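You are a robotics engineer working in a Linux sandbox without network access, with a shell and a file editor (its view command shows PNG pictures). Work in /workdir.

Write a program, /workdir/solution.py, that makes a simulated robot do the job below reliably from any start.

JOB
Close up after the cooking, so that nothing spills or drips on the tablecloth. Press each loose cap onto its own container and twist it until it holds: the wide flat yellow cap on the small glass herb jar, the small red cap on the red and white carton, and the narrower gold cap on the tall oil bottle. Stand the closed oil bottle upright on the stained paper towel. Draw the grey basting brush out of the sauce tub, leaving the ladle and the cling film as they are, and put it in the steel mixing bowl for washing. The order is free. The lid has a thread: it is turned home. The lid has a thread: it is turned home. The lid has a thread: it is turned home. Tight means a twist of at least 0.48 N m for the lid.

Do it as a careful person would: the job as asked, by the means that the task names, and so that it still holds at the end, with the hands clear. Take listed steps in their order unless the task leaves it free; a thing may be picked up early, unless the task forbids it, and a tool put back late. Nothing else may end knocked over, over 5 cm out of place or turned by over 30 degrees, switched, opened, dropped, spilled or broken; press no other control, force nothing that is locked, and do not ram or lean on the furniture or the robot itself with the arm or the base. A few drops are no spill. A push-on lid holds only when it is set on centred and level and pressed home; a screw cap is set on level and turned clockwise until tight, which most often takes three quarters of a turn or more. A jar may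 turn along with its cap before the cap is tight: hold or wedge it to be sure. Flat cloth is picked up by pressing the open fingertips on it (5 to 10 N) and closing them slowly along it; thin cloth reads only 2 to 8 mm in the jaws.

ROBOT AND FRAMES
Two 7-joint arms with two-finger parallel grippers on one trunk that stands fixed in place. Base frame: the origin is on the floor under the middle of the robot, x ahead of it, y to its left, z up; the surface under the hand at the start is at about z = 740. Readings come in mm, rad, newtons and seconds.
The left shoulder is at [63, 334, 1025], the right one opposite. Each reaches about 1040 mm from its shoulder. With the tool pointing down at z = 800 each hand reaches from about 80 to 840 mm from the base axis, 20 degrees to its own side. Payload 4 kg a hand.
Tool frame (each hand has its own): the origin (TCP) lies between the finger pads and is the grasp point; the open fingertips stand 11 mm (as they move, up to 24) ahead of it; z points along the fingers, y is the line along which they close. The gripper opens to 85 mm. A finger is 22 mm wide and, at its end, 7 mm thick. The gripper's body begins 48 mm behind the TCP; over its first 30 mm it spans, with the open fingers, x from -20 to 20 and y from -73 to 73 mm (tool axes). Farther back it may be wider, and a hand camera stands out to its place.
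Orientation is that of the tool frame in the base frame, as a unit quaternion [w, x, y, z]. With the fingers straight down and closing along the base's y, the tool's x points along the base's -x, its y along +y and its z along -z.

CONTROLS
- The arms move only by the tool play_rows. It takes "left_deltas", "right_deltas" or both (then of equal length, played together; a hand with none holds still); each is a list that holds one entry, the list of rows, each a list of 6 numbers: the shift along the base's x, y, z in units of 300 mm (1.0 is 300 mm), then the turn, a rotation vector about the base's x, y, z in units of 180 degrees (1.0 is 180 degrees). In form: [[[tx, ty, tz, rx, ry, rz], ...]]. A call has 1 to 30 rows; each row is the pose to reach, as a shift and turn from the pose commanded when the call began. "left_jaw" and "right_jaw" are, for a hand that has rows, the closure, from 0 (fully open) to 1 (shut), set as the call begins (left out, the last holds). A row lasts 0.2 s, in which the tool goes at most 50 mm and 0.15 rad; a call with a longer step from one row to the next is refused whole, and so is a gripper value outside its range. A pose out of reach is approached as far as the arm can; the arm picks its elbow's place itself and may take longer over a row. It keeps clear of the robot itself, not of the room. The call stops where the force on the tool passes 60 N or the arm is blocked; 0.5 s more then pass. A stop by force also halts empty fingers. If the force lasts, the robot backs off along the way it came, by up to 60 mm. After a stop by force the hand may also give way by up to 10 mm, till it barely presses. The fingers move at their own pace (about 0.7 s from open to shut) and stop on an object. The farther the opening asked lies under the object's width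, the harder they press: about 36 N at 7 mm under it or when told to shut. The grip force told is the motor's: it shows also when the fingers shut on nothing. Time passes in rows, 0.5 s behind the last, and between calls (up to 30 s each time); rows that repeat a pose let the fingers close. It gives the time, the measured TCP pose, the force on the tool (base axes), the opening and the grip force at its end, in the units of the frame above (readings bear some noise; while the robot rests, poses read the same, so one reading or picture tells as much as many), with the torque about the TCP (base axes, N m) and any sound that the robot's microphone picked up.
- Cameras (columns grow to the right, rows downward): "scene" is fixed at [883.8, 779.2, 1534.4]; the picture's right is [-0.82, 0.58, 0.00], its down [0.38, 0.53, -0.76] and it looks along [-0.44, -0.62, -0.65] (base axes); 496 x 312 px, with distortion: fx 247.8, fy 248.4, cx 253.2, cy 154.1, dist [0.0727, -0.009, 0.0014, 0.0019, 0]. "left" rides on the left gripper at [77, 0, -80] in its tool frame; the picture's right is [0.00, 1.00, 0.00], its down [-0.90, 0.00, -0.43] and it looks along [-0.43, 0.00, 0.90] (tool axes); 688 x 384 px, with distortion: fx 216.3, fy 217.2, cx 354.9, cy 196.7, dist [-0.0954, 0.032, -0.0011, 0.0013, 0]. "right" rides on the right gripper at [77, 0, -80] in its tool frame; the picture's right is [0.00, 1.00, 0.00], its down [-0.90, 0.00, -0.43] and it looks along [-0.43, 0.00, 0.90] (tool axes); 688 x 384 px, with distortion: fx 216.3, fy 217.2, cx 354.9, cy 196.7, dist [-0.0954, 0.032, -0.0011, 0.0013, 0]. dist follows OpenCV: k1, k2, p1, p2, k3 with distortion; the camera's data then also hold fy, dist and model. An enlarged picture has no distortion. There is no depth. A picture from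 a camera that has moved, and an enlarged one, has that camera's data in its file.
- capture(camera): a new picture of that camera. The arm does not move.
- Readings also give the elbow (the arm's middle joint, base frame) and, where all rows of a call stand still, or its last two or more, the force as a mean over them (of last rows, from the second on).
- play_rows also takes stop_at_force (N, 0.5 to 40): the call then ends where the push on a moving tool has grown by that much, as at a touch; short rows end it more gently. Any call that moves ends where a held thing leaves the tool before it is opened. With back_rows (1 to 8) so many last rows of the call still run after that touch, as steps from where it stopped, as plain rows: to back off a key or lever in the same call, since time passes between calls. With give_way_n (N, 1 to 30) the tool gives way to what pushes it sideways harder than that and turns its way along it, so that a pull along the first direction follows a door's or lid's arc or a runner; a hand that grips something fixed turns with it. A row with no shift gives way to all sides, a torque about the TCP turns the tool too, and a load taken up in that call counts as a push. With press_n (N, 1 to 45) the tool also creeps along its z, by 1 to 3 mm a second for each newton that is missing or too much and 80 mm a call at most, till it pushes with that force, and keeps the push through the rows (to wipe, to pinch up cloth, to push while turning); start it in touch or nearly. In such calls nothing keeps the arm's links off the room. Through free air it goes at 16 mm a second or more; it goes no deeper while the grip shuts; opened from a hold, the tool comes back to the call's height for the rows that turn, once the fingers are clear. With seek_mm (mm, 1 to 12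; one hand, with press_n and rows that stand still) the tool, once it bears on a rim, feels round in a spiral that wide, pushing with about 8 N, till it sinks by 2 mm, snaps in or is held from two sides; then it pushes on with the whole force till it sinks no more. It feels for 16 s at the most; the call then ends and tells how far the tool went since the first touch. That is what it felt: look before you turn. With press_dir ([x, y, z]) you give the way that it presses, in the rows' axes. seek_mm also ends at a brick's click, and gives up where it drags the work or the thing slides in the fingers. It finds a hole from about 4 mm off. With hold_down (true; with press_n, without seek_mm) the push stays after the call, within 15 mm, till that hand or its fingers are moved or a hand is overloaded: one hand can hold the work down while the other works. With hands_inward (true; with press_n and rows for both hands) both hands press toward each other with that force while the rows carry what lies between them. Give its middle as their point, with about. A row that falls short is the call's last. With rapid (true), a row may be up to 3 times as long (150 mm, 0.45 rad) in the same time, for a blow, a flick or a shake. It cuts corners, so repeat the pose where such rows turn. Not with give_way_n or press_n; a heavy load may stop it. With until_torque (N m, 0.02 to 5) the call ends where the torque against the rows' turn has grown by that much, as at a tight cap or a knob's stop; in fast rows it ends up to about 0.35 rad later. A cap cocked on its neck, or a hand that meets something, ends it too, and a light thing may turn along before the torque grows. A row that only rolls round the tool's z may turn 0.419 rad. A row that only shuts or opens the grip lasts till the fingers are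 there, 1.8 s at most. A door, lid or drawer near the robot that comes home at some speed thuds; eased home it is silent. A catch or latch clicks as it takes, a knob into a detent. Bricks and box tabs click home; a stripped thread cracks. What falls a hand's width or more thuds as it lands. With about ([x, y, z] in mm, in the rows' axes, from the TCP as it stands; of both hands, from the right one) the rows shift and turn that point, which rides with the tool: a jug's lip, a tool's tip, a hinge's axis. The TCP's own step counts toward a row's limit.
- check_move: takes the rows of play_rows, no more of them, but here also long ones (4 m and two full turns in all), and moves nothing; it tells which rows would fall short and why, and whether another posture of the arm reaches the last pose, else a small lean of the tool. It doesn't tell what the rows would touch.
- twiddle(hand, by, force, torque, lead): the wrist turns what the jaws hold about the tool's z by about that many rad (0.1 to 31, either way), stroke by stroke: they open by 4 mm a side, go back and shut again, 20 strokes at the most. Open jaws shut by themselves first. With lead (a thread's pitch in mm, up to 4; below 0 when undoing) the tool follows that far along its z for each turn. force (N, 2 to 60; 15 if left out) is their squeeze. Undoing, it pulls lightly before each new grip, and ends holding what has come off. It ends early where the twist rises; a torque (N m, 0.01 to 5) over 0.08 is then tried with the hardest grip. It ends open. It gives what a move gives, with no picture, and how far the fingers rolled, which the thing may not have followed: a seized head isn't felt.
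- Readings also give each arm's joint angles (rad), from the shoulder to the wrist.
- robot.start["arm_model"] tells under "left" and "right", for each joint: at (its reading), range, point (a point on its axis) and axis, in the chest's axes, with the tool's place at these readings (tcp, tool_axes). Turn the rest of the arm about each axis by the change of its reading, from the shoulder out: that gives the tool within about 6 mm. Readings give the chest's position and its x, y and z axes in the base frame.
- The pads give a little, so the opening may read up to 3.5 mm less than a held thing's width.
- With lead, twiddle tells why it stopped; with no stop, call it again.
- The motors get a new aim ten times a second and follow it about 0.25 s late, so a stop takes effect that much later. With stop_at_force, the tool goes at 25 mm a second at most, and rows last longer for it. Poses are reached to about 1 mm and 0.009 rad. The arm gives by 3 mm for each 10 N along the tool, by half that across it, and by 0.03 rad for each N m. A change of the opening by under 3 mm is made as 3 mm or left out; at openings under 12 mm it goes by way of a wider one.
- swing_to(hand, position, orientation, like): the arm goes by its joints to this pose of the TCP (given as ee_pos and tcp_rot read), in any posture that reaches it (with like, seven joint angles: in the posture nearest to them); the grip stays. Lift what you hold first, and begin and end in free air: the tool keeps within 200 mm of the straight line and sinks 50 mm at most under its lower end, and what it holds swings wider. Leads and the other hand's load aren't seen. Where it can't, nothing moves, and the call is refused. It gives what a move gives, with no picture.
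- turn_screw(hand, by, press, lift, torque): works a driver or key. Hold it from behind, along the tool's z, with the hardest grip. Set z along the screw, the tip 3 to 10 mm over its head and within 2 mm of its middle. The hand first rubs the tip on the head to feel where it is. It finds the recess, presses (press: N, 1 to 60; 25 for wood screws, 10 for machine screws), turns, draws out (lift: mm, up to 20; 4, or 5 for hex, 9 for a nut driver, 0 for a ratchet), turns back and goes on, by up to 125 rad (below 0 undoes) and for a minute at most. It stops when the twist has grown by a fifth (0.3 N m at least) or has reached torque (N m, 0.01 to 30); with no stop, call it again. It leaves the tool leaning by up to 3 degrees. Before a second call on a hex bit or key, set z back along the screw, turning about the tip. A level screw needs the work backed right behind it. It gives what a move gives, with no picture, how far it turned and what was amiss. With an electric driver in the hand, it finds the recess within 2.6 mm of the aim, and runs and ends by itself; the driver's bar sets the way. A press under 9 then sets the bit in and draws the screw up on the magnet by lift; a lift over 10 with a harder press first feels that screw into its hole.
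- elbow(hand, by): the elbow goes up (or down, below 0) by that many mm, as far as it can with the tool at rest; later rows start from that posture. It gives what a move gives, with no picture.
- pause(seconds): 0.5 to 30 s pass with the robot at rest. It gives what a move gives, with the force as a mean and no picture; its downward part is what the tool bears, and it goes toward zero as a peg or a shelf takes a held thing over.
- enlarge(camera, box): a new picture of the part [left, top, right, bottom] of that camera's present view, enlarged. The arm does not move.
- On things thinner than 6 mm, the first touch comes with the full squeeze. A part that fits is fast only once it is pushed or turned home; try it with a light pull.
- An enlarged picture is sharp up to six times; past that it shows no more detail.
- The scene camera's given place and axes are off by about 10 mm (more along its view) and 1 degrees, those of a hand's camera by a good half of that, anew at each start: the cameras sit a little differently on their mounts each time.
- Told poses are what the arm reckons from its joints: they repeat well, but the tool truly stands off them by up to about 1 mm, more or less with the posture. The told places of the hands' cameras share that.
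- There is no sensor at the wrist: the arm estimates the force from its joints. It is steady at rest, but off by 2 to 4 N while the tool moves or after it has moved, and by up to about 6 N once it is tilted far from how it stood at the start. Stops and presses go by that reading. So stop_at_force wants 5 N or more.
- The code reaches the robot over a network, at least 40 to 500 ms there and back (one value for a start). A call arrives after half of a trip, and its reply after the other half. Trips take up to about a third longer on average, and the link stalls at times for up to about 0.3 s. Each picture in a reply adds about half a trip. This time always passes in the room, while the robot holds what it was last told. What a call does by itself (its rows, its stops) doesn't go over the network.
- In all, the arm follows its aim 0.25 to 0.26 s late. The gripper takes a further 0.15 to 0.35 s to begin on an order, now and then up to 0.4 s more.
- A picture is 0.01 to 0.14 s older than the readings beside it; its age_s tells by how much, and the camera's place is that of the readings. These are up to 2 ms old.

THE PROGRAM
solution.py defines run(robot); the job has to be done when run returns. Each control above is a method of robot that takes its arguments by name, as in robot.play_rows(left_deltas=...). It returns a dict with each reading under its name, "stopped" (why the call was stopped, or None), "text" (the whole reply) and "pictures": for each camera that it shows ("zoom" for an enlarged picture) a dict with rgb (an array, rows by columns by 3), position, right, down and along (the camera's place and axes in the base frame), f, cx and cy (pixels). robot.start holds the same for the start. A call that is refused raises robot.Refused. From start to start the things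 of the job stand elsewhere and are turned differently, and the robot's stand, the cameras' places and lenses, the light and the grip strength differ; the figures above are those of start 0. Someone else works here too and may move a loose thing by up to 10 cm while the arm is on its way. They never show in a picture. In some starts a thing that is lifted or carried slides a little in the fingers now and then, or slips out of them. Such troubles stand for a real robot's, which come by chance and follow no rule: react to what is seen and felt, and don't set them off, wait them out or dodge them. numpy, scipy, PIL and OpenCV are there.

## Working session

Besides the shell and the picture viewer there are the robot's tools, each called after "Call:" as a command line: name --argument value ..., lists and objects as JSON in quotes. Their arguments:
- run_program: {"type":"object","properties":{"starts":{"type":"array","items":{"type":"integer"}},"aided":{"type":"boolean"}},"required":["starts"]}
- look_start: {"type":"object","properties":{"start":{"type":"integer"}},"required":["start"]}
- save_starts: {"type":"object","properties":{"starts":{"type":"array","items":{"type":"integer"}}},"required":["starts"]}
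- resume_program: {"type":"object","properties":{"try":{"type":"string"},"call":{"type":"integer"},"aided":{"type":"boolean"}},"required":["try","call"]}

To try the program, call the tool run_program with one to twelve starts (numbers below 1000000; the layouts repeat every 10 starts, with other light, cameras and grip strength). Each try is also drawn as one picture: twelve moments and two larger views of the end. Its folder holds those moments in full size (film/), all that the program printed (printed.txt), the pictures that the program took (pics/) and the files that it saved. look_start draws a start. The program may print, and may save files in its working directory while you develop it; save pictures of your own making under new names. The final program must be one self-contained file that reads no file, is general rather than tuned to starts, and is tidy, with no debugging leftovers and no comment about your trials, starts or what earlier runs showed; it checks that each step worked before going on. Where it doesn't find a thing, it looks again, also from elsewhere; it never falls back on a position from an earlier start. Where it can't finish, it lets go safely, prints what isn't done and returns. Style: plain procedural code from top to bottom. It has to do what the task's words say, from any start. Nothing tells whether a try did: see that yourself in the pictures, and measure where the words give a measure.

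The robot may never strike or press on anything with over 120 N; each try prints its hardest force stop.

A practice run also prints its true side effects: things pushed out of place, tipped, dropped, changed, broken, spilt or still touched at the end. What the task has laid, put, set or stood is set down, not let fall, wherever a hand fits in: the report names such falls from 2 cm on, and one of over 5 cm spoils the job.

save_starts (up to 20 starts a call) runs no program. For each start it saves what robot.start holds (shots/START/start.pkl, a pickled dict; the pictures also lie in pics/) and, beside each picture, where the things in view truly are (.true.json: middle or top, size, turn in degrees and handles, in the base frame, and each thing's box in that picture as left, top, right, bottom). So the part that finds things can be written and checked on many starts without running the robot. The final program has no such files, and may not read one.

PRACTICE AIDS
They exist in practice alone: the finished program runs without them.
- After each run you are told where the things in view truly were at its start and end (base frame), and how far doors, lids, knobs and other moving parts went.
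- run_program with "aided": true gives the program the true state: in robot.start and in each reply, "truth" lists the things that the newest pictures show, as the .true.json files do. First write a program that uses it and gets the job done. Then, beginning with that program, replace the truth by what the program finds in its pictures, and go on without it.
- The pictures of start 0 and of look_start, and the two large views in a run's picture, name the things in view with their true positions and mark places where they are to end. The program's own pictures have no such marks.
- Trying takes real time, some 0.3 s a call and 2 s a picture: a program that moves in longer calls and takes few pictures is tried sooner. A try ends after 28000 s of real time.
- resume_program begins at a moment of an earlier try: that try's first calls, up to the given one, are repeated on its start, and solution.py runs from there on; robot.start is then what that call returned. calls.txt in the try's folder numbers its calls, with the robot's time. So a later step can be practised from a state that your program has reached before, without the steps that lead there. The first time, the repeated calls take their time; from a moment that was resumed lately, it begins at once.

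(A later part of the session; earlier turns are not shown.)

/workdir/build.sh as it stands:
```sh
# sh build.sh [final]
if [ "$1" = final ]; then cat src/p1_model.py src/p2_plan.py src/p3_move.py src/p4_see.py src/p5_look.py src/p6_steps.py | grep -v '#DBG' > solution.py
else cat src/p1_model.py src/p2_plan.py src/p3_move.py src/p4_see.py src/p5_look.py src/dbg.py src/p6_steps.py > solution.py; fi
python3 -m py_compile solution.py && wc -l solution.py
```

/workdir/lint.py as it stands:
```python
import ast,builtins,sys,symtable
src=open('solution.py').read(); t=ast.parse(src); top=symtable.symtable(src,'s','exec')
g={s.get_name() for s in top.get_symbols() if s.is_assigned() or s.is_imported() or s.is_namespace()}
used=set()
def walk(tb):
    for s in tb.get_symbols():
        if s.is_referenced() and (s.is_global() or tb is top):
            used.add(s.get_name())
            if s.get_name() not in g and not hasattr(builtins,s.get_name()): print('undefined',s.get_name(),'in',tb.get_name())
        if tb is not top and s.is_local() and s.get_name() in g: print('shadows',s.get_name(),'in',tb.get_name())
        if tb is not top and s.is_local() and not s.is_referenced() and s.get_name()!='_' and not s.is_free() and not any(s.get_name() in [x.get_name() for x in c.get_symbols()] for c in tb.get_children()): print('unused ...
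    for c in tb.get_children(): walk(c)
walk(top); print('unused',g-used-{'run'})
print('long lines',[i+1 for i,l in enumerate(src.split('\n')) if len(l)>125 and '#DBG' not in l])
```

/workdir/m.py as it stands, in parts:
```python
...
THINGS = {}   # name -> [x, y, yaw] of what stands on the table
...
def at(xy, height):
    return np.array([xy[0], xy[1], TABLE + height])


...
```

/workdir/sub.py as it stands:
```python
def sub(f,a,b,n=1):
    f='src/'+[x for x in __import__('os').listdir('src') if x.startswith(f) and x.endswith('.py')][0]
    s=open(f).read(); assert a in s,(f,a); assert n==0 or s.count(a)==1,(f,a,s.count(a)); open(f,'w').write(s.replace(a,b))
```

Call:
resume_program --try "030_start91" --call 89 --aided true

```text
start 91: the program ran to its end; ended at 179 s after 8 calls; force stops 0; side effects: none; picture: runs/035_start91/film.png
truly, at the start (base frame, mm): spice jar middle [368.0, -206.0, 790.0], turned -68.0 degrees; passata carton middle [519.0, -216.0, 806.0], turned -134.0 degrees; olive oil bottle middle [508.0, -356.0, 884.0], turned -141.0 degrees; stained paper towel middle [458.0, 188.0, 741.0], its own corners [[333.0, 73.0, 740.0], [583.0, 75.0, 741.0], [582.0, 303.0, 740.0], [330.0, 301.0, 740.0]], 100% lying open; basting brush middle [739.0, 393.0, 837.0], turned -11.0 degrees; steel mixing bowl middle [419.0, -608.0, 795.0], turned -101.0 degrees
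truly, at the end (base frame, mm): spice jar middle [368.0, -206.0, 790.0], turned -68.0 degrees; passata carton middle [519.0, -216.0, 806.0], turned -134.0 degrees; olive oil bottle middle [508.0, -356.0, 884.0], turned -141.0 degrees; stained paper towel middle [460.0, 189.0, 741.0], its own corners [[334.0, 75.0, 740.0], [583.0, 75.0, 741.0], [586.0, 303.0, 740.0], [334.0, 303.0, 740.0]], 100% lying open; basting brush middle [464.0, 135.0, 749.0], turned -55.0 degrees; steel mixing bowl middle [419.0, -608.0, 795.0], turned -101.0 degrees; clean paper towel middle [478.0, 155.0, 740.0], its own corners [[364.0, 40.0, 740.0], [592.0, 40.0, 740.0], [592.0, 270.0, 740.0], [364.0, 270.0, 740.0]], 100% lying open; lid middle [430.0, -30.0, 749.0], turned 0.0 degrees; cling film middle [637.0, 361.0, 817.0], turned -7.0 degrees; egg yolk middle [657.0, 160.0, 749.0]; bacon rasher middle [430.0, 407.0, 764.0]; glass bowl middle [683.0, 171.0, 783.0], turned 0.0 degrees; bacon rasher middle [500.0, 425.0, 765.0]; egg yolk middle [699.0, 172.0, 749.0]; bacon rasher middle [418.0, 450.0, 765.0]; round wooden board middle [445.0, 458.0, 748.0], turned 20.0 degrees
[437.2, 174.2, 767.2] [-1.4, -1.5, -0.9] [0.0, -0.08, -0.02] 29.1
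touch {'name': 'basting brush', 'centre': [464.0, 134.0, 749.0], 'size': [270.0, 41.0, 18.0], 'yaw': -56.0, 'tilt': 1, 'foot_top_z': [738.0, 760.0]}
open {'name': 'basting brush', 'centre': [464.0, 135.0, 749.0], 'size': [270.0, 41.0, 18.0], 'yaw': -55.0, 'tilt': 1, 'foot_top_z': [739.0, 760.0]}
up {'name': 'basting brush', 'centre': [464.0, 135.0, 749.0], 'size': [270.0, 41.0, 18.0], 'yaw': -55.0, 'tilt': 1, 'foot_top_z': [739.0, 760.0]}
```

```bash
cd /workdir; cp final_030.py solution.py; python3 - <<'EOF'
import cv2,numpy as np,glob
z=sorted(glob.glob('runs/035_start91/pics/*_zoom.png'))[-3:]
f=lambda n,s: cv2.resize(np.clip((cv2.imread(n).astype(float)-60)*1.5,0,255).astype(np.uint8),s)
cv2.imwrite('o.png',np.hstack([f(n,(500,375)) for n in z]))
EOF
```

```text
(no output)
```

View /workdir/o.png

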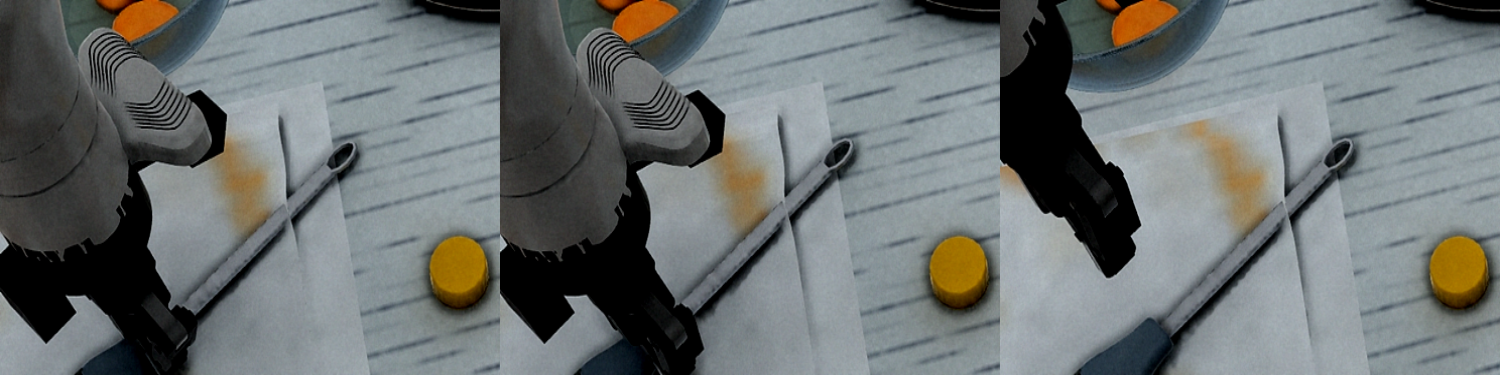

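```bash
cd /workdir; export OMP_NUM_THREADS=1; PYTHONPATH=. python3 - <<'EOF'
from sub import sub
sub('p6','''    return [(at(THINGS["towel"], 10) + [-10, -20, 0], yaw, 0.0) for yaw in (-0.95, -0.75, -1.2, 0.0, 3.14, 2.25, 0.75)]''',
'''    """The head comes down first, so that the thin handle is not pressed into the towel's edge."""
    neck = at(THINGS["towel"], 10) + [-32, -12, 0]
    return [(neck, yaw, 0.06) for yaw in (-1.1, -0.95, -0.75, -1.3, 0.0, 3.14, 2.25, 0.75)]''')
EOF
(timeout 500 python3 t8.py 0 10 > a.txt 2>&1 &) ; sleep 3; timeout 500 python3 t8.py 100 112 > b.txt 2>&1; sleep 5; cat a.txt b.txt
```

```text
0: towel yaw 3.14 | cam handle yaw -100 rim 47 
1: towel yaw -1.10 | cam handle yaw -80 rim 47 
2: towel yaw -1.10 | cam handle yaw -80 rim 47 
3: towel yaw -1.10 | cam handle yaw -80 rim 47 
4: towel yaw -1.10 | cam handle yaw -80 rim 47 
5: towel yaw 3.14 | cam handle yaw -100 rim 47 
6: towel yaw 3.14 | cam handle yaw -80 rim 47 
7: towel yaw -1.10 | cam handle yaw -80 rim 47 
8: towel yaw -1.10 | cam handle yaw -80 rim 47 
9: towel yaw -1.10 | cam handle yaw -80 rim 47 
100: towel yaw -1.10 | cam handle yaw -80 rim 47 
101: towel yaw 2.25 | cam handle yaw -100 rim 47 
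102: towel yaw -1.10 | cam handle yaw -80 rim 47 
103: towel yaw -1.10 | cam handle yaw -80 rim 47 
104: towel yaw -1.10 | cam handle yaw -80 rim 47 
105: towel yaw 3.14 | cam handle yaw -80 rim 47 
106: towel yaw -1.10 | cam handle yaw -80 rim 47 
107: towel yaw 3.14 | cam handle yaw -80 rim 47 
108: towel yaw 2.25 | cam handle yaw -100 rim 47 
109: towel yaw -1.10 | cam handle yaw -80 rim 47 
110: towel yaw -1.10 | cam handle yaw -80 rim 47 
111: towel yaw -1.10 | cam handle yaw -80 rim 47 
```

```bash
cd /workdir; export OMP_NUM_THREADS=1; PYTHONPATH=. python3 - <<'EOF'
from sub import sub
sub('p6','[-32, -12, 0]','[-10, -12, 0]')
sub('p6','(-1.1, -0.95, -0.75, -1.3, 0.0,','(-1.3, -1.15, -0.95, -0.75, 0.0,')
EOF
(timeout 500 python3 t8.py 0 10 > a.txt 2>&1 &) ; sleep 3; timeout 500 python3 t8.py 100 112 > b.txt 2>&1; sleep 5; cat a.txt b.txt; cat src/p2_plan.py | sed -n 1,140p
```

```text
0: towel yaw -1.30 | cam handle yaw -100 rim 47 
1: towel yaw -1.30 | cam handle yaw -80 rim 47 
2: towel yaw -1.30 | cam handle yaw -80 rim 47 
3: towel yaw -1.30 | cam handle yaw -80 rim 47 
4: towel yaw -1.30 | cam handle yaw -80 rim 47 
5: towel yaw -1.30 | cam handle yaw -100 rim 47 
6: towel yaw -1.30 | cam handle yaw -80 rim 47 
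7: towel yaw -1.30 | cam handle yaw -80 rim 47 
8: towel yaw -1.30 | cam handle yaw -80 rim 47 
9: towel yaw -1.30 | cam handle yaw -80 rim 47 
100: towel yaw -1.30 | cam handle yaw -80 rim 47 
101: towel yaw -1.30 | cam handle yaw -100 rim 47 
102: towel yaw -1.30 | cam handle yaw -80 rim 47 
103: towel yaw -1.30 | cam handle yaw -80 rim 47 
104: towel yaw -1.30 | cam handle yaw -80 rim 47 
105: towel yaw -1.30 | cam handle yaw -80 rim 47 
106: towel yaw -1.30 | cam handle yaw -80 rim 47 
107: towel yaw -1.30 | cam handle yaw -80 rim 47 
108: towel yaw -1.30 | cam handle yaw -100 rim 47 
109: towel yaw -1.30 | cam handle yaw -80 rim 47 
110: towel yaw -1.30 | cam handle yaw -80 rim 47 
111: towel yaw -1.30 | cam handle yaw -80 rim 47 


# ---------------------------------------------------------------- planning

def joint_line(a, b):
    return np.linspace(a, b, int(np.abs(b - a).max() / 0.04) + 2)


def plan_path(hand, start, goal, opening, others):
    """Postures to pass through from start to goal, keeping well clear except near the two ends."""
    ends = arm_gap(hand, [start, goal], opening, others)

    def free(a, b):
        line = joint_line(a, b)
        need = np.minimum(30, np.minimum(ends[0] - 3 + 25 * np.abs(line - start).max(1),
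                                         ends[1] - 3 + 25 * np.abs(line - goal).max(1)))
        return all(np.all(arm_gap(hand, line[part], opening, others) > need[part])
                   for part in (slice(None, None, 5), slice(None)))

    limits = S[hand]["range"] + [0.1, -0.1]
    trees = [[[start]], [[goal]]]
    if free(start, goal):
        return [goal]
    for tree, end in zip(trees, (start, goal)):
        pos, rot = (part[0] for part in forward(hand, end)[:2])
        for back, rise in ((0, 70), (70, 0), (50, 50), (130, 30), (110, 110)):
            via, good = inverse(hand, pos - back * rot[:, 2] + rise * UP, rot, end)
            if good[0] and free(end, via[0]):
                tree.append([end, via[0]])
    for attempt in range(800):
        mine, theirs = trees[attempt % 2], trees[1 - attempt % 2]
        branch = mine[RANDOM.integers(len(mine))]
        via = branch[-1] + RANDOM.uniform(0, 0.6) * (theirs[0][0] - branch[-1])
        via = np.clip(via + RANDOM.normal(0, RANDOM.uniform(0.1, 0.45), 7), limits[:, 0], limits[:, 1])
        if not free(branch[-1], via):
            continue
        mine.append(branch + [via])
        for far in sorted(theirs, key=lambda b: np.abs(b[-1] - via).sum())[:2]:
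            if free(via, far[-1]):
                path = (mine[-1] + far[::-1])[::1 - 2 * (attempt % 2)]
                short = [0]
                while short[-1] < len(path) - 1:
                    short.append(next(j for j in range(len(path) - 1, short[-1], -1)
                                      if j == short[-1] + 1 or free(path[short[-1]], path[j])))
                return [path[j] for j in short[1:]]
    return None


def follow(hand, q, points, rots):
    """Postures that take the tool from q through the poses in straight lines, or None."""
    line = [q]
    for point, rot in zip(points, np.broadcast_to(rots, (len(points), 3, 3))):
        q, good = inverse(hand, point, rot, q)
        if not good[0] or np.abs(q[0] - line[-1]).max() > 0.8:
            return None
        line.append(q[0])
    return np.array(line)


def plan_glide(hand, goal, goal_rot, goal_q, opening, others):
    """Tool poses up, across and down to the goal, no higher than needed, or None."""
    q = joints(hand)
    start, rot = pose(hand)
    tilt = Rotation.align_vectors([goal_rot[:, 2]], [rot[:, 2]])[0].as_rotvec()
    roll = Rotation.from_matrix((turned(tilt, 1.0) @ rot).T @ goal_rot).as_rotvec()[2]
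    wanted = (goal_q[6] - q[6]) * np.sign(forward(hand, q)[3][0, 6] @ rot[:, 2])
    roll = wanted + wrapped(roll - wanted)
    whole_turn = np.hypot(roll, np.linalg.norm(tilt))
    ends = arm_gap(hand, [q, goal_q], opening, others)
    aside = np.cross(UP, goal - start) / (np.linalg.norm((goal - start)[:2]) + 1e-6)
    top = max(start[2], goal[2])
    routes = [[start, start, (start + goal) / 2, goal, goal]]
    for rise, swerve in ((0, 0), (0, 90), (0, -90), (60, 0), (60, 120), (60, -120), (130, 0), (200, 0), (280, 0)):
        a, b = np.r_[start[:2], top + rise], np.r_[goal[:2], top + rise]
        routes.append([start, a, (a + b) / 2 + swerve * aside, b, goal])
    for corners in routes:
        points, shares = [], []
        for a, b, begun, done in zip(corners, corners[1:], (0, 0, 0.5, 1), (0, 0.5, 1, 1)):
            count = int(np.ceil(max(np.linalg.norm(b - a) / 38, (done - begun) * whole_turn / 0.125)))
            points += list(np.linspace(a, b, count + 1)[1:])
            shares += list(np.linspace(begun, done, count + 1)[1:])
        points, shares = np.array(points + [goal]), np.array(shares + [1.0])
        rots = turned(tilt, shares) @ rot @ turned(UP, roll * shares)
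        need = np.minimum(25, np.minimum(ends[0] - 3 + np.linalg.norm(points - start, axis=1) / 12,
                                         ends[1] - 3 + np.linalg.norm(points - goal, axis=1) / 12))
        if np.any(gap_to_room(placed(hand_and_load(hand, opening), points, rots)) < need):
            continue
        way = follow(hand, q, points, rots)
        if way is not None and np.abs(way[:, 6]).max() < 2.85 and np.abs(way[-1] - goal_q).max() < 1.2 \
                and np.all(arm_gap(hand, way[1:], opening, others) > need):
            return points, rots
    return None


def top_grips(name, need):
    """Grips from straight above by the right hand that have that much room, the best first."""
    width, tips = TOP_GRIPS[name]
    yaws = THINGS[name][2] + np.array([0, np.pi]) if name == "carton" else np.radians(np.arange(0, 360, 10))
    line = at(THINGS[name], tips + tip_length(width)) + np.linspace(0, 120, 7)[:, None] * UP
    rots = from_above(yaws)
    spheres = placed(hand_spheres(width + 18), np.tile(line, (len(yaws), 1)), np.repeat(rots, 7, 0))
    gaps = gap_to_room(spheres, (name,), table=False).reshape(-1, 7).min(1)
    for k in np.argsort(-np.minimum(gaps, 25) + 2 * np.cos(yaws)):
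        for q in postures("right", line[0], rots[k])[:3] if gaps[k] >= need else ():
            way = follow("right", q, line[2::2], rots[k])
            if way is not None and np.abs(way[:, 6]).max() < 2.8 and \
                    arm_gap("right", way, width + 18, without=(name,), table=False).min() >= need - 1:
                yield {"hand": "right", "pos": line[0], "before": line[-1], "rot": rots[k], "yaw": yaws[k],
                       "q": way[-1], "q_there": q, "width": width, "opening": width + 18}
                break


def plan_top_grip(name, need):
    return next(top_grips(name, need), None)


def twist_sweep(name):
    """The right arm's postures over the container, round the last joint clockwise, and their spheres."""
    diameter = CAPS[CAP_OF[name]][0]
    pos = at(THINGS[name], TOP_HEIGHT[name] - 12 + tip_length(diameter))
    for q in postures("right", pos, from_above(np.pi))[:1]:
        sweep = np.tile(q, (37, 1))
        sweep[:, 6] = np.linspace(-2.7, 2.7, 37) * -S["right"]["axes"][0][2]
        spheres = arm_spheres("right", sweep, diameter + 12)
        return sweep, spheres[:, :-17], gap_to_room(spheres[:, :-2], (name, CAP_OF[name]))
    return None


def plan_twist(sweep, holding, coming, least):
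    """The best free stroke of that sweep beside the holding hand and where in it to let that hand come, or None."""
    q, spheres, gaps = sweep
    gaps = np.minimum(gaps, gap_between(spheres, holding))
    passing, best = gap_between(spheres, np.vstack(coming)), None
    for need in (least + 12, least + 8, least + 4, least):
        for first, end in np.flatnonzero(np.diff(np.r_[0, gaps > need, 0])).reshape(-1, 2):
            steps = min(end - first - 1, 16)
            first += (end - first - 1 - steps) // 2
            wait = first + np.argmax(np.minimum(passing[first:first + steps + 1], 20))
            score = min(steps, 12) * 1.5 + need - least
            if steps >= 6 and passing[wait] > least and (best is None or score > best["score"]):
```

```bash
cd /workdir; export OMP_NUM_THREADS=1; sh build.sh final; python3 lint.py | grep -E "undefined|^unused \{|long"; diff final_030.py solution.py; cp solution.py final_036.py; rm -rf old/src_036; cp -r src old/src_036; md5sum solution.py
```

```text
1671 solution.py
long lines []
1599c1599,1601
<     return [(at(THINGS["towel"], 10) + [-10, -20, 0], yaw, 0.0) for yaw in (-0.95, -0.75, -1.2, 0.0, 3.14, 2.25, 0.75)]
---
>     """The head comes down first, so that the thin handle is not pressed into the towel's edge."""
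>     neck = at(THINGS["towel"], 10) + [-10, -12, 0]
>     return [(neck, yaw, 0.06) for yaw in (-1.3, -1.15, -0.95, -0.75, 0.0, 3.14, 2.25, 0.75)]
178d2d281a59a7927da7ff0ddcd176bd  solution.py
```

Call:
run_program --starts '[75,78,90,92,93,94,95,96,97,100,101,109]'

```text
start 75: the program ran to its end; ended at 859 s after 408 calls; force stops 0; side effects: none; picture: runs/036_start75/film.png
truly, at the start (base frame, mm): spice jar middle [248.0, -51.0, 790.0], turned 111.0 degrees; passata carton middle [404.0, -38.0, 806.0], turned -120.0 degrees; olive oil bottle middle [286.0, -297.0, 884.0], turned -30.0 degrees; stained paper towel middle [358.0, 238.0, 741.0], its own corners [[233.0, 123.0, 740.0], [483.0, 125.0, 741.0], [482.0, 353.0, 740.0], [230.0, 351.0, 740.0]], 100% lying open; basting brush middle [639.0, 443.0, 837.0], turned -11.0 degrees; steel mixing bowl middle [315.0, -559.0, 795.0], turned 171.0 degrees; lid middle [330.0, -200.0, 750.0], turned 0.0 degrees; lid middle [330.0, -80.0, 745.0], turned 0.0 degrees; piece of mozzarella middle [573.0, -91.0, 754.0], turned 114.0 degrees; lid middle [330.0, 20.0, 749.0], turned 0.0 degrees
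truly, at the end (base frame, mm): spice jar middle [247.0, -51.0, 790.0], turned 110.0 degrees; passata carton middle [403.0, -37.0, 806.0], turned -119.0 degrees; olive oil bottle middle [360.0, 249.0, 885.0], turned -40.0 degrees; stained paper towel middle [363.0, 244.0, 742.0], its own corners [[242.0, 125.0, 740.0], [491.0, 136.0, 741.0], [481.0, 363.0, 746.0], [235.0, 353.0, 740.0]], 100% lying open; basting brush middle [305.0, -621.0, 827.0], turned -100.0 degrees; steel mixing bowl middle [315.0, -559.0, 795.0], turned 171.0 degrees; lid middle [361.0, 249.0, 1022.0], turned 92.0 degrees; cling film middle [537.0, 411.0, 817.0], turned -7.0 degrees; cast-iron skillet middle [360.0, 570.0, 783.0], turned 73.0 degrees; bacon rasher middle [400.0, 475.0, 765.0]; bacon rasher middle [347.0, 536.0, 765.0]; bacon rasher middle [361.0, 575.0, 764.0]; bacon rasher middle [318.0, 500.0, 765.0]; bacon rasher middle [330.0, 457.0, 764.0]; round wooden board middle [345.0, 508.0, 748.0], turned 20.0 degrees
The cap of the jar is tight: 0.87 N m after 4.6 rad.
The cap of the carton is tight: 0.80 N m after 4.8 rad.
The cap of the bottle is tight: 0.81 N m after 4.7 rad.
Done.

start 78: the program ran to its end; ended at 804 s after 453 calls; force stops 0; side effects: none; picture: runs/036_start78/film.png
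truly, at the start (base frame, mm): spice jar middle [319.0, -84.0, 790.0], turned -123.0 degrees; passata carton middle [460.0, -90.0, 806.0], turned 0.0 degrees; olive oil bottle middle [435.0, -233.0, 884.0], turned -164.0 degrees; stained paper towel middle [408.0, 288.0, 741.0], its own corners [[283.0, 173.0, 740.0], [533.0, 175.0, 741.0], [532.0, 403.0, 740.0], [280.0, 401.0, 740.0]], 100% lying open; basting brush middle [689.0, 493.0, 837.0], turned -11.0 degrees; steel mixing bowl middle [385.0, -477.0, 795.0], turned -8.0 degrees; lid middle [380.0, 70.0, 749.0], turned 0.0 degrees; lid middle [380.0, -150.0, 750.0], turned 0.0 degrees; lid middle [380.0, -30.0, 745.0], turned 0.0 degrees; clean paper towel middle [428.0, 255.0, 740.0], its own corners [[314.0, 140.0, 740.0], [542.0, 140.0, 740.0], [542.0, 370.0, 740.0], [314.0, 370.0, 740.0]], 100% lying open
truly, at the end (base frame, mm): spice jar middle [319.0, -84.0, 790.0], turned -123.0 degrees; passata carton middle [458.0, -89.0, 806.0], turned -7.0 degrees; olive oil bottle middle [402.0, 288.0, 885.0], turned -178.0 degrees; stained paper towel middle [413.0, 292.0, 741.0], its own corners [[291.0, 174.0, 741.0], [540.0, 181.0, 741.0], [535.0, 409.0, 740.0], [283.0, 401.0, 740.0]], 100% lying open; basting brush middle [396.0, -535.0, 828.0], turned -80.0 degrees; steel mixing bowl middle [385.0, -477.0, 795.0], turned -8.0 degrees; lid middle [402.0, 288.0, 1022.0], turned 156.0 degrees; cling film middle [587.0, 461.0, 817.0], turned -7.0 degrees; cast-iron skillet middle [410.0, 620.0, 783.0], turned 73.0 degrees; bacon rasher middle [380.0, 507.0, 764.0]; bacon rasher middle [368.0, 550.0, 765.0]; bacon rasher middle [450.0, 525.0, 765.0]; bacon rasher middle [397.0, 586.0, 765.0]; bacon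 rasher middle [411.0, 625.0, 764.0]; round wooden board middle [395.0, 558.0, 748.0], turned 20.0 degrees
The cap of the jar is tight: 0.77 N m after 4.6 rad.
The cap of the carton is tight: 1.07 N m after 4.9 rad.
The cap of the bottle is tight: 0.77 N m after 4.9 rad.
Done.

start 90: the program ran to its end; ended at 1050 s after 565 calls; force stops 0; side effects: none; picture: runs/036_start90/film.png
truly, at the start (base frame, mm): spice jar middle [244.0, -149.0, 790.0], turned -22.0 degrees; passata carton middle [419.0, -215.0, 806.0], turned 0.0 degrees; olive oil bottle middle [337.0, -285.0, 884.0], turned -173.0 degrees; stained paper towel middle [358.0, 238.0, 741.0], its own corners [[233.0, 123.0, 740.0], [483.0, 125.0, 741.0], [482.0, 353.0, 740.0], [230.0, 351.0, 740.0]], 100% lying open; basting brush middle [639.0, 443.0, 837.0], turned -11.0 degrees; steel mixing bowl middle [313.0, -490.0, 795.0], turned 4.0 degrees; lid middle [330.0, -200.0, 750.0], turned 0.0 degrees; lid middle [330.0, 20.0, 749.0], turned 0.0 degrees; piece of mozzarella middle [594.0, -25.0, 754.0], turned 167.0 degrees; piece of mozzarella middle [573.0, -91.0, 754.0], turned 114.0 degrees
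truly, at the end (base frame, mm): spice jar middle [243.0, -148.0, 790.0], turned -25.0 degrees; passata carton middle [415.0, -213.0, 806.0], turned -2.0 degrees; olive oil bottle middle [350.0, 194.0, 885.0], turned 162.0 degrees; stained paper towel middle [357.0, 239.0, 741.0], its own corners [[232.0, 124.0, 740.0], [481.0, 126.0, 741.0], [482.0, 354.0, 740.0], [230.0, 352.0, 740.0]], 100% lying open; basting brush middle [304.0, -545.0, 830.0], turned -100.0 degrees; steel mixing bowl middle [313.0, -490.0, 795.0], turned 4.0 degrees; lid middle [350.0, 194.0, 1022.0], turned 158.0 degrees; cling film middle [537.0, 411.0, 817.0], turned -7.0 degrees; cast-iron skillet middle [360.0, 570.0, 783.0], turned 73.0 degrees; bacon rasher middle [400.0, 475.0, 765.0]; bacon rasher middle [347.0, 536.0, 765.0]; bacon rasher middle [361.0, 575.0, 764.0]; bacon rasher middle [318.0, 500.0, 765.0]; bacon rasher middle [330.0, 457.0, 764.0]; lid middle [415.0, -213.0, 871.0], turned -161.0 degrees; round wooden board middle [345.0, 508.0, 748.0], turned 20.0 degrees
The cap of the jar is tight: 0.77 N m after 4.6 rad.
Looking again: the red cap has slipped in the fingers.
The cap of the carton is tight: 0.76 N m after 4.9 rad.
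Looking again: the bottle no longer hangs free in the fingers.
Looking again: right hand: stopped (right hand): the held thing left the tool; the commanded pose is now the measured one.
The cap of the bottle is tight: 0.72 N m after 5.3 rad.
Looking again: the bottle no longer hangs free in the fingers.
Done.

start 92: the program ran to its end; ended at 861 s after 424 calls; force stops 0; side effects: none; picture: runs/036_start92/film.png
truly, at the start (base frame, mm): spice jar middle [316.0, 14.0, 790.0], turned -137.0 degrees; passata carton middle [373.0, -86.0, 806.0], turned -9.0 degrees; olive oil bottle middle [441.0, -223.0, 884.0], turned -81.0 degrees; stained paper towel middle [408.0, 288.0, 741.0], its own corners [[283.0, 173.0, 740.0], [533.0, 175.0, 741.0], [532.0, 403.0, 740.0], [280.0, 401.0, 740.0]], 100% lying open; basting brush middle [689.0, 493.0, 837.0], turned -11.0 degrees; steel mixing bowl middle [357.0, -475.0, 795.0], turned 171.0 degrees; lid middle [380.0, 70.0, 749.0], turned 0.0 degrees; lid middle [380.0, -30.0, 745.0], turned 0.0 degrees; clean paper towel middle [428.0, 255.0, 740.0], its own corners [[314.0, 140.0, 740.0], [542.0, 140.0, 740.0], [542.0, 370.0, 740.0], [314.0, 370.0, 740.0]], 100% lying open
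truly, at the end (base frame, mm): spice jar middle [316.0, 14.0, 790.0], turned -138.0 degrees; passata carton middle [373.0, -86.0, 806.0], turned -8.0 degrees; olive oil bottle middle [400.0, 287.0, 885.0], turned -89.0 degrees; stained paper towel middle [407.0, 290.0, 741.0], its own corners [[286.0, 172.0, 740.0], [535.0, 181.0, 741.0], [529.0, 409.0, 740.0], [277.0, 400.0, 740.0]], 100% lying open; basting brush middle [370.0, -536.0, 827.0], turned -80.0 degrees; steel mixing bowl middle [357.0, -475.0, 795.0], turned 172.0 degrees; lid middle [400.0, 287.0, 1022.0], turned 74.0 degrees; cling film middle [587.0, 461.0, 817.0], turned -7.0 degrees; cast-iron skillet middle [410.0, 620.0, 783.0], turned 73.0 degrees; bacon rasher middle [380.0, 507.0, 764.0]; bacon rasher middle [368.0, 550.0, 765.0]; bacon rasher middle [450.0, 525.0, 765.0]; bacon rasher middle [397.0, 586.0, 765.0]; bacon rasher middle [411.0, 625.0, 764.0]; round wooden board middle [395.0, 558.0, 748.0], turned 20.0 degrees
The cap of the jar is tight: 0.76 N m after 4.6 rad.
The cap of the carton is tight: 0.80 N m after 5.0 rad.
The cap of the bottle is tight: 0.80 N m after 4.6 rad.
Done.

start 93: the program ran to its end; ended at 787 s after 434 calls; force stops 0; side effects: none; picture: runs/036_start93/film.png
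truly, at the start (base frame, mm): spice jar middle [248.0, -180.0, 790.0], turned -1.0 degrees; passata carton middle [390.0, -132.0, 806.0], turned -89.0 degrees; olive oil bottle middle [268.0, -439.0, 884.0], turned -24.0 degrees; stained paper towel middle [358.0, 188.0, 741.0], its own corners [[233.0, 73.0, 740.0], [483.0, 75.0, 741.0], [482.0, 303.0, 740.0], [230.0, 301.0, 740.0]], 100% lying open; basting brush middle [639.0, 393.0, 837.0], turned -11.0 degrees; steel mixing bowl middle [348.0, -651.0, 795.0], turned -174.0 degrees; lid middle [330.0, -250.0, 750.0], turned 0.0 degrees; lid middle [330.0, -30.0, 749.0], turned 0.0 degrees; piece of mozzarella middle [594.0, -75.0, 754.0], turned 167.0 degrees
truly, at the end (base frame, mm): spice jar middle [247.0, -180.0, 790.0], turned -2.0 degrees; passata carton middle [390.0, -132.0, 806.0], turned -88.0 degrees; olive oil bottle middle [355.0, 187.0, 885.0], turned 1.0 degrees; stained paper towel middle [359.0, 190.0, 741.0], its own corners [[237.0, 73.0, 740.0], [486.0, 79.0, 741.0], [482.0, 307.0, 740.0], [230.0, 300.0, 740.0]], 100% lying open; basting brush middle [360.0, -712.0, 827.0], turned -78.0 degrees; steel mixing bowl middle [348.0, -651.0, 795.0], turned -174.0 degrees; lid middle [354.0, 187.0, 1022.0], turned -122.0 degrees; cling film middle [537.0, 361.0, 817.0], turned -7.0 degrees; cast-iron skillet middle [360.0, 520.0, 783.0], turned 73.0 degrees; bacon rasher middle [361.0, 525.0, 764.0]; bacon rasher middle [347.0, 486.0, 765.0]; bacon rasher middle [400.0, 425.0, 765.0]; bacon rasher middle [318.0, 450.0, 765.0]; bacon rasher middle [330.0, 407.0, 764.0]; round wooden board middle [345.0, 458.0, 748.0], turned 20.0 degrees
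truly, parts that move: pepper mill top turns from 0 (shut) to 360 (open) degrees: 0 at the start, 0 to 0 on the way, 0 at the end; kitchen scale tare button slides from 0 (shut) to 2 (open) mm: -0 at the start, -0 to -0 on the way, -0 at the end
The cap of the jar is tight: 0.79 N m after 4.6 rad.
The cap of the carton is tight: 0.94 N m after 4.8 rad.
The cap of the bottle is tight: 0.81 N m after 4.7 rad.
Done.

start 94: the program ran to its end; ended at 936 s after 436 calls; force stops 0; side effects: none; picture: runs/036_start94/film.png
truly, at the start (base frame, mm): spice jar middle [444.0, -62.0, 790.0], turned -18.0 degrees; passata carton middle [308.0, -64.0, 806.0], turned 167.0 degrees; olive oil bottle middle [370.0, -230.0, 884.0], turned 86.0 degrees; stained paper towel middle [408.0, 288.0, 741.0], its own corners [[283.0, 173.0, 740.0], [533.0, 175.0, 741.0], [532.0, 403.0, 740.0], [280.0, 401.0, 740.0]], 100% lying open; basting brush middle [689.0, 493.0, 837.0], turned -11.0 degrees; steel mixing bowl middle [392.0, -478.0, 795.0], turned 82.0 degrees; lid middle [380.0, 70.0, 749.0], turned 0.0 degrees; clean paper towel middle [428.0, 255.0, 740.0], its own corners [[314.0, 140.0, 740.0], [542.0, 140.0, 740.0], [542.0, 370.0, 740.0], [314.0, 370.0, 740.0]], 100% lying open; lid middle [380.0, -30.0, 745.0], turned 0.0 degrees; glass bowl middle [633.0, 271.0, 783.0], turned 0.0 degrees; lid middle [380.0, -150.0, 750.0], turned 0.0 degrees; egg yolk middle [607.0, 260.0, 749.0]
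truly, at the end (base frame, mm): spice jar middle [444.0, -62.0, 790.0], turned -17.0 degrees; passata carton middle [307.0, -64.0, 806.0], turned 166.0 degrees; olive oil bottle middle [403.0, 289.0, 885.0], turned 90.0 degrees; stained paper towel middle [407.0, 289.0, 741.0], its own corners [[283.0, 173.0, 740.0], [532.0, 177.0, 741.0], [531.0, 405.0, 740.0], [280.0, 400.0, 740.0]], 100% lying open; basting brush middle [402.0, -534.0, 829.0], turned -80.0 degrees; steel mixing bowl middle [392.0, -478.0, 795.0], turned 81.0 degrees; lid middle [403.0, 289.0, 1022.0], turned 150.0 degrees; cling film middle [587.0, 461.0, 817.0], turned -7.0 degrees; cast-iron skillet middle [410.0, 620.0, 783.0], turned 73.0 degrees; bacon rasher middle [380.0, 507.0, 764.0]; bacon rasher middle [368.0, 550.0, 765.0]; bacon rasher middle [450.0, 525.0, 765.0]; bacon rasher middle [397.0, 586.0, 765.0]; bacon rasher middle [411.0, 625.0, 764.0]; round wooden board middle [395.0, 558.0, 748.0], turned 20.0 degrees
The cap of the jar is tight: 0.81 N m after 4.7 rad.
The cap of the carton is tight: 0.94 N m after 4.9 rad.
The cap of the bottle is tight: 0.79 N m after 4.9 rad.
Done.

start 95: the program ran to its end; ended at 862 s after 457 calls; force stops 0; side effects: none; picture: runs/036_start95/film.png
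truly, at the start (base frame, mm): spice jar middle [248.0, -51.0, 790.0], turned 111.0 degrees; passata carton middle [404.0, -38.0, 806.0], turned -120.0 degrees; olive oil bottle middle [286.0, -297.0, 884.0], turned -30.0 degrees; stained paper towel middle [358.0, 238.0, 741.0], its own corners [[233.0, 123.0, 740.0], [483.0, 125.0, 741.0], [482.0, 353.0, 740.0], [230.0, 351.0, 740.0]], 100% lying open; basting brush middle [639.0, 443.0, 837.0], turned -11.0 degrees; steel mixing bowl middle [315.0, -559.0, 795.0], turned 171.0 degrees; lid middle [330.0, -200.0, 750.0], turned 0.0 degrees; lid middle [330.0, -80.0, 745.0], turned 0.0 degrees
truly, at the end (base frame, mm): spice jar middle [248.0, -51.0, 790.0], turned 111.0 degrees; passata carton middle [406.0, -37.0, 806.0], turned -120.0 degrees; olive oil bottle middle [356.0, 238.0, 885.0], turned -39.0 degrees; stained paper towel middle [358.0, 239.0, 741.0], its own corners [[234.0, 123.0, 740.0], [483.0, 127.0, 741.0], [483.0, 355.0, 740.0], [231.0, 351.0, 740.0]], 100% lying open; basting brush middle [305.0, -620.0, 827.0], turned -100.0 degrees; steel mixing bowl middle [315.0, -559.0, 795.0], turned 171.0 degrees; lid middle [356.0, 238.0, 1022.0], turned 96.0 degrees; cling film middle [537.0, 411.0, 817.0], turned -7.0 degrees; cast-iron skillet middle [360.0, 570.0, 783.0], turned 73.0 degrees; bacon rasher middle [400.0, 475.0, 765.0]; bacon rasher middle [347.0, 536.0, 765.0]; bacon rasher middle [361.0, 575.0, 764.0]; bacon rasher middle [318.0, 500.0, 765.0]; bacon rasher middle [330.0, 457.0, 764.0]; round wooden board middle [345.0, 508.0, 748.0], turned 20.0 degrees
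The cap of the jar is tight: 0.83 N m after 4.6 rad.
The cap of the carton is tight: 0.85 N m after 4.8 rad.
Looking again: the gold cap has slipped in the fingers.
The cap of the bottle is tight: 0.89 N m after 4.7 rad.
Done.

start 96: the program ran to its end; ended at 944 s after 471 calls; force stops 0; side effects: none; picture: runs/036_start96/film.png
truly, at the start (base frame, mm): spice jar middle [388.0, -91.0, 790.0], turned -69.0 degrees; passata carton middle [271.0, -173.0, 806.0], turned -79.0 degrees; olive oil bottle middle [334.0, -276.0, 884.0], turned 14.0 degrees; stained paper towel middle [358.0, 238.0, 741.0], its own corners [[233.0, 123.0, 740.0], [483.0, 125.0, 741.0], [482.0, 353.0, 740.0], [230.0, 351.0, 740.0]], 100% lying open; basting brush middle [639.0, 443.0, 837.0], turned -11.0 degrees; steel mixing bowl middle [353.0, -538.0, 795.0], turned 180.0 degrees; piece of mozzarella middle [594.0, -25.0, 754.0], turned 167.0 degrees; piece of mozzarella middle [573.0, -91.0, 754.0], turned 114.0 degrees; piece of mozzarella middle [659.0, -9.0, 754.0], turned 3.0 degrees; piece of mozzarella middle [634.0, -73.0, 754.0], turned 160.0 degrees; basil leaf middle [666.0, -45.0, 752.0], turned 130.0 degrees; basil leaf middle [604.0, -109.0, 752.0], turned 140.0 degrees; margherita pizza middle [640.0, -75.0, 750.0], turned 40.0 degrees; glass bowl middle [583.0, 221.0, 783.0], turned 0.0 degrees; pizza pan middle [640.0, -75.0, 747.0], turned 0.0 degrees; basil leaf middle [664.0, -95.0, 752.0], turned 50.0 degrees
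truly, at the end (base frame, mm): spice jar middle [388.0, -90.0, 790.0], turned -75.0 degrees; passata carton middle [272.0, -173.0, 806.0], turned -78.0 degrees; olive oil bottle middle [362.0, 237.0, 885.0], turned -39.0 degrees; stained paper towel middle [367.0, 242.0, 741.0], its own corners [[248.0, 121.0, 740.0], [497.0, 135.0, 740.0], [486.0, 363.0, 740.0], [235.0, 348.0, 740.0]], 100% lying open; basting brush middle [364.0, -594.0, 829.0], turned -80.0 degrees; steel mixing bowl middle [353.0, -538.0, 795.0], turned -180.0 degrees; lid middle [362.0, 237.0, 1022.0], turned -167.0 degrees; cling film middle [537.0, 411.0, 817.0], turned -7.0 degrees; cast-iron skillet middle [360.0, 570.0, 783.0], turned 73.0 degrees; bacon rasher middle [400.0, 475.0, 765.0]; bacon rasher middle [347.0, 536.0, 765.0]; bacon rasher middle [361.0, 575.0, 764.0]; bacon rasher middle [318.0, 500.0, 765.0]; bacon rasher middle [330.0, 457.0, 764.0]; round wooden board middle [345.0, 508.0, 748.0], turned 20.0 degrees
The cap of the jar is tight: 0.83 N m after 4.7 rad.
The cap of the carton is tight: 0.85 N m after 4.8 rad.
The cap of the bottle is tight: 0.85 N m after 4.8 rad.
Done.

start 97: the program ran to its end; ended at 740 s after 394 calls; force stops 0; side effects: none; picture: runs/036_start97/film.png
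truly, at the start (base frame, mm): spice jar middle [530.0, -122.0, 790.0], turned 30.0 degrees; passata carton middle [349.0, -287.0, 806.0], turned -158.0 degrees; olive oil bottle middle [526.0, -240.0, 884.0], turned -84.0 degrees; stained paper towel middle [458.0, 238.0, 741.0], its own corners [[333.0, 123.0, 740.0], [583.0, 125.0, 741.0], [582.0, 353.0, 740.0], [330.0, 351.0, 740.0]], 100% lying open; basting brush middle [739.0, 443.0, 837.0], turned -11.0 degrees; steel mixing bowl middle [428.0, -612.0, 795.0], turned 173.0 degrees; lid middle [430.0, 20.0, 749.0], turned 0.0 degrees; lid middle [430.0, -80.0, 745.0], turned 0.0 degrees
truly, at the end (base frame, mm): spice jar middle [530.0, -122.0, 790.0], turned 30.0 degrees; passata carton middle [349.0, -286.0, 806.0], turned -159.0 degrees; olive oil bottle middle [449.0, 242.0, 885.0], turned -89.0 degrees; stained paper towel middle [458.0, 240.0, 741.0], its own corners [[334.0, 124.0, 741.0], [583.0, 127.0, 741.0], [582.0, 355.0, 740.0], [330.0, 352.0, 740.0]], 100% lying open; basting brush middle [440.0, -673.0, 827.0], turned -81.0 degrees; steel mixing bowl middle [428.0, -612.0, 795.0], turned 173.0 degrees; lid middle [449.0, 242.0, 1022.0], turned 44.0 degrees; lid middle [349.0, -286.0, 871.0], turned -129.0 degrees; cast-iron skillet middle [460.0, 570.0, 783.0], turned 73.0 degrees; bacon rasher middle [418.0, 500.0, 765.0]; bacon rasher middle [447.0, 536.0, 765.0]; bacon rasher middle [430.0, 457.0, 764.0]; bacon rasher middle [461.0, 575.0, 764.0]; bacon rasher middle [500.0, 475.0, 765.0]; cling film middle [637.0, 411.0, 817.0], turned -7.0 degrees; round wooden board middle [445.0, 508.0, 748.0], turned 20.0 degrees
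The cap of the jar is tight: 0.79 N m after 4.6 rad.
The cap of the carton is tight: 0.85 N m after 4.9 rad.
The cap of the bottle is tight: 0.77 N m after 5.0 rad.
Done.

start 100: the program ran to its end; ended at 804 s after 410 calls; force stops 0; side effects: none; picture: runs/036_start100/film.png
truly, at the start (base frame, mm): spice jar middle [244.0, -149.0, 790.0], turned -22.0 degrees; passata carton middle [419.0, -215.0, 806.0], turned 0.0 degrees; olive oil bottle middle [337.0, -285.0, 884.0], turned -173.0 degrees; stained paper towel middle [358.0, 238.0, 741.0], its own corners [[233.0, 123.0, 740.0], [483.0, 125.0, 741.0], [482.0, 353.0, 740.0], [230.0, 351.0, 740.0]], 100% lying open; basting brush middle [639.0, 443.0, 837.0], turned -11.0 degrees; steel mixing bowl middle [313.0, -490.0, 795.0], turned 4.0 degrees; lid middle [330.0, 20.0, 749.0], turned 0.0 degrees; piece of mozzarella middle [594.0, -25.0, 754.0], turned 167.0 degrees; piece of mozzarella middle [573.0, -91.0, 754.0], turned 114.0 degrees; lid middle [330.0, -80.0, 745.0], turned 0.0 degrees; basil leaf middle [604.0, -109.0, 752.0], turned 140.0 degrees; piece of mozzarella middle [634.0, -73.0, 754.0], turned 160.0 degrees; piece of mozzarella middle [659.0, -9.0, 754.0], turned 3.0 degrees; glass bowl middle [583.0, 221.0, 783.0], turned 0.0 degrees; margherita pizza middle [640.0, -75.0, 750.0], turned 40.0 degrees; basil leaf middle [666.0, -45.0, 752.0], turned 130.0 degrees
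truly, at the end (base frame, mm): spice jar middle [244.0, -149.0, 790.0], turned -23.0 degrees; passata carton middle [418.0, -212.0, 806.0], turned -2.0 degrees; olive oil bottle middle [355.0, 235.0, 885.0], turned 179.0 degrees; stained paper towel middle [358.0, 239.0, 741.0], its own corners [[233.0, 125.0, 740.0], [482.0, 125.0, 741.0], [484.0, 353.0, 740.0], [232.0, 352.0, 740.0]], 100% lying open; basting brush middle [304.0, -552.0, 827.0], turned -98.0 degrees; steel mixing bowl middle [313.0, -490.0, 795.0], turned 4.0 degrees; lid middle [355.0, 236.0, 1022.0], turned -155.0 degrees; cling film middle [537.0, 411.0, 817.0], turned -7.0 degrees; cast-iron skillet middle [360.0, 570.0, 783.0], turned 73.0 degrees; bacon rasher middle [400.0, 475.0, 765.0]; bacon rasher middle [347.0, 536.0, 765.0]; bacon rasher middle [361.0, 575.0, 764.0]; bacon rasher middle [318.0, 500.0, 765.0]; bacon rasher middle [330.0, 457.0, 764.0]; lid middle [418.0, -212.0, 871.0], turned -154.0 degrees; round wooden board middle [345.0, 508.0, 748.0], turned 20.0 degrees
The cap of the jar is tight: 0.84 N m after 4.6 rad.
The cap of the carton is tight: 0.88 N m after 4.9 rad.
The cap of the bottle is tight: 0.84 N m after 4.7 rad.
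Done.

start 101: the program ran to its end; ended at 872 s after 495 calls; force stops 0; side effects: none; picture: runs/036_start101/film.png
truly, at the start (base frame, mm): spice jar middle [368.0, -206.0, 790.0], turned -68.0 degrees; passata carton middle [519.0, -216.0, 806.0], turned -134.0 degrees; olive oil bottle middle [508.0, -356.0, 884.0], turned -141.0 degrees; stained paper towel middle [458.0, 188.0, 741.0], its own corners [[333.0, 73.0, 740.0], [583.0, 75.0, 741.0], [582.0, 303.0, 740.0], [330.0, 301.0, 740.0]], 100% lying open; basting brush middle [739.0, 393.0, 837.0], turned -11.0 degrees; steel mixing bowl middle [419.0, -608.0, 795.0], turned -101.0 degrees; lid middle [430.0, -30.0, 749.0], turned 0.0 degrees; lid middle [430.0, -250.0, 750.0], turned 0.0 degrees; clean paper towel middle [478.0, 155.0, 740.0], its own corners [[364.0, 40.0, 740.0], [592.0, 40.0, 740.0], [592.0, 270.0, 740.0], [364.0, 270.0, 740.0]], 100% lying open
truly, at the end (base frame, mm): spice jar middle [368.0, -205.0, 790.0], turned -76.0 degrees; passata carton middle [519.0, -217.0, 806.0], turned -135.0 degrees; olive oil bottle middle [444.0, 203.0, 885.0], turned -180.0 degrees; stained paper towel middle [463.0, 192.0, 741.0], its own corners [[341.0, 74.0, 740.0], [591.0, 82.0, 741.0], [585.0, 310.0, 740.0], [334.0, 302.0, 740.0]], 100% lying open; basting brush middle [429.0, -670.0, 822.0], turned -81.0 degrees; steel mixing bowl middle [419.0, -608.0, 795.0], turned -101.0 degrees; lid middle [444.0, 203.0, 1022.0], turned 61.0 degrees; cast-iron skillet middle [460.0, 520.0, 783.0], turned 73.0 degrees; bacon rasher middle [447.0, 486.0, 765.0]; bacon rasher middle [461.0, 525.0, 764.0]; bacon rasher middle [418.0, 450.0, 765.0]; bacon rasher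 middle [430.0, 407.0, 764.0]; bacon rasher middle [500.0, 425.0, 765.0]; round wooden board middle [445.0, 458.0, 748.0], turned 20.0 degrees; cling film middle [637.0, 361.0, 817.0], turned -7.0 degrees
Looking again: right hand: stopped in row 6 (right hand): the held thing left the tool; the commanded pose is now the measured one.
Looking again: the yellow cap has slipped in the fingers.
The cap of the jar is tight: 0.81 N m after 4.8 rad.
The cap of the carton is tight: 0.93 N m after 4.8 rad.
The cap of the bottle is tight: 0.86 N m after 4.7 rad.
Looking again: the bottle no longer hangs free in the fingers.
Done.

start 109: the program ran to its end; ended at 1029 s after 555 calls; force stops 0; side effects: none; picture: runs/036_start109/film.png
truly, at the start (base frame, mm): spice jar middle [378.0, -140.0, 790.0], turned 41.0 degrees; passata carton middle [460.0, -140.0, 806.0], turned 0.0 degrees; olive oil bottle middle [377.0, -314.0, 884.0], turned 20.0 degrees; stained paper towel middle [408.0, 238.0, 741.0], its own corners [[283.0, 123.0, 740.0], [533.0, 125.0, 741.0], [532.0, 353.0, 740.0], [280.0, 351.0, 740.0]], 100% lying open; basting brush middle [689.0, 443.0, 837.0], turned -11.0 degrees; steel mixing bowl middle [397.0, -516.0, 795.0], turned -83.0 degrees; lid middle [380.0, 20.0, 749.0], turned 0.0 degrees; lid middle [380.0, -200.0, 750.0], turned 0.0 degrees; lid middle [380.0, -80.0, 745.0], turned 0.0 degrees
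truly, at the end (base frame, mm): spice jar middle [378.0, -141.0, 790.0], turned 44.0 degrees; passata carton middle [459.0, -140.0, 806.0], turned -4.0 degrees; olive oil bottle middle [408.0, 237.0, 885.0], turned 0.0 degrees; stained paper towel middle [410.0, 240.0, 741.0], its own corners [[286.0, 124.0, 740.0], [536.0, 128.0, 741.0], [534.0, 356.0, 740.0], [282.0, 352.0, 740.0]], 100% lying open; basting brush middle [407.0, -575.0, 828.0], turned -81.0 degrees; steel mixing bowl middle [397.0, -516.0, 795.0], turned -83.0 degrees; lid middle [407.0, 238.0, 1022.0], turned 152.0 degrees; cast-iron skillet middle [410.0, 570.0, 783.0], turned 73.0 degrees; cling film middle [587.0, 411.0, 817.0], turned -7.0 degrees; bacon rasher middle [397.0, 536.0, 765.0]; bacon rasher middle [368.0, 500.0, 765.0]; bacon rasher middle [411.0, 575.0, 764.0]; bacon rasher middle [450.0, 475.0, 765.0]; bacon rasher middle [380.0, 457.0, 764.0]; round wooden board middle [395.0, 508.0, 748.0], turned 20.0 degrees
The cap of the jar is tight: 0.76 N m after 4.6 rad.
The cap of the carton is tight: 0.91 N m after 4.8 rad.
Looking again: the carton no longer hangs free in the fingers.
The cap of the bottle is tight: 0.77 N m after 4.8 rad.
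Looking again: the jar no longer hangs free in the fingers.
Done.
```

```bash
cd /workdir; md5sum solution.py final_036.py; python3 cross.py runs/036_*; cp o.png cross036.png; python3 -c "
import cv2; print(cv2.imread('runs/036_start90/film.png').shape)"; ls runs/036_start90/pics | tail -12 | tr '\n' ' '
```

```text
178d2d281a59a7927da7ff0ddcd176bd  solution.py
178d2d281a59a7927da7ff0ddcd176bd  final_036.py
(1000, 1280, 3)
608_zoom.json 608_zoom.png 611_left.json 611_left.png 614_left.json 614_left.png 616_right.json 616_right.png 618_right.json 618_right.png 621_right.json 621_right.png 
```

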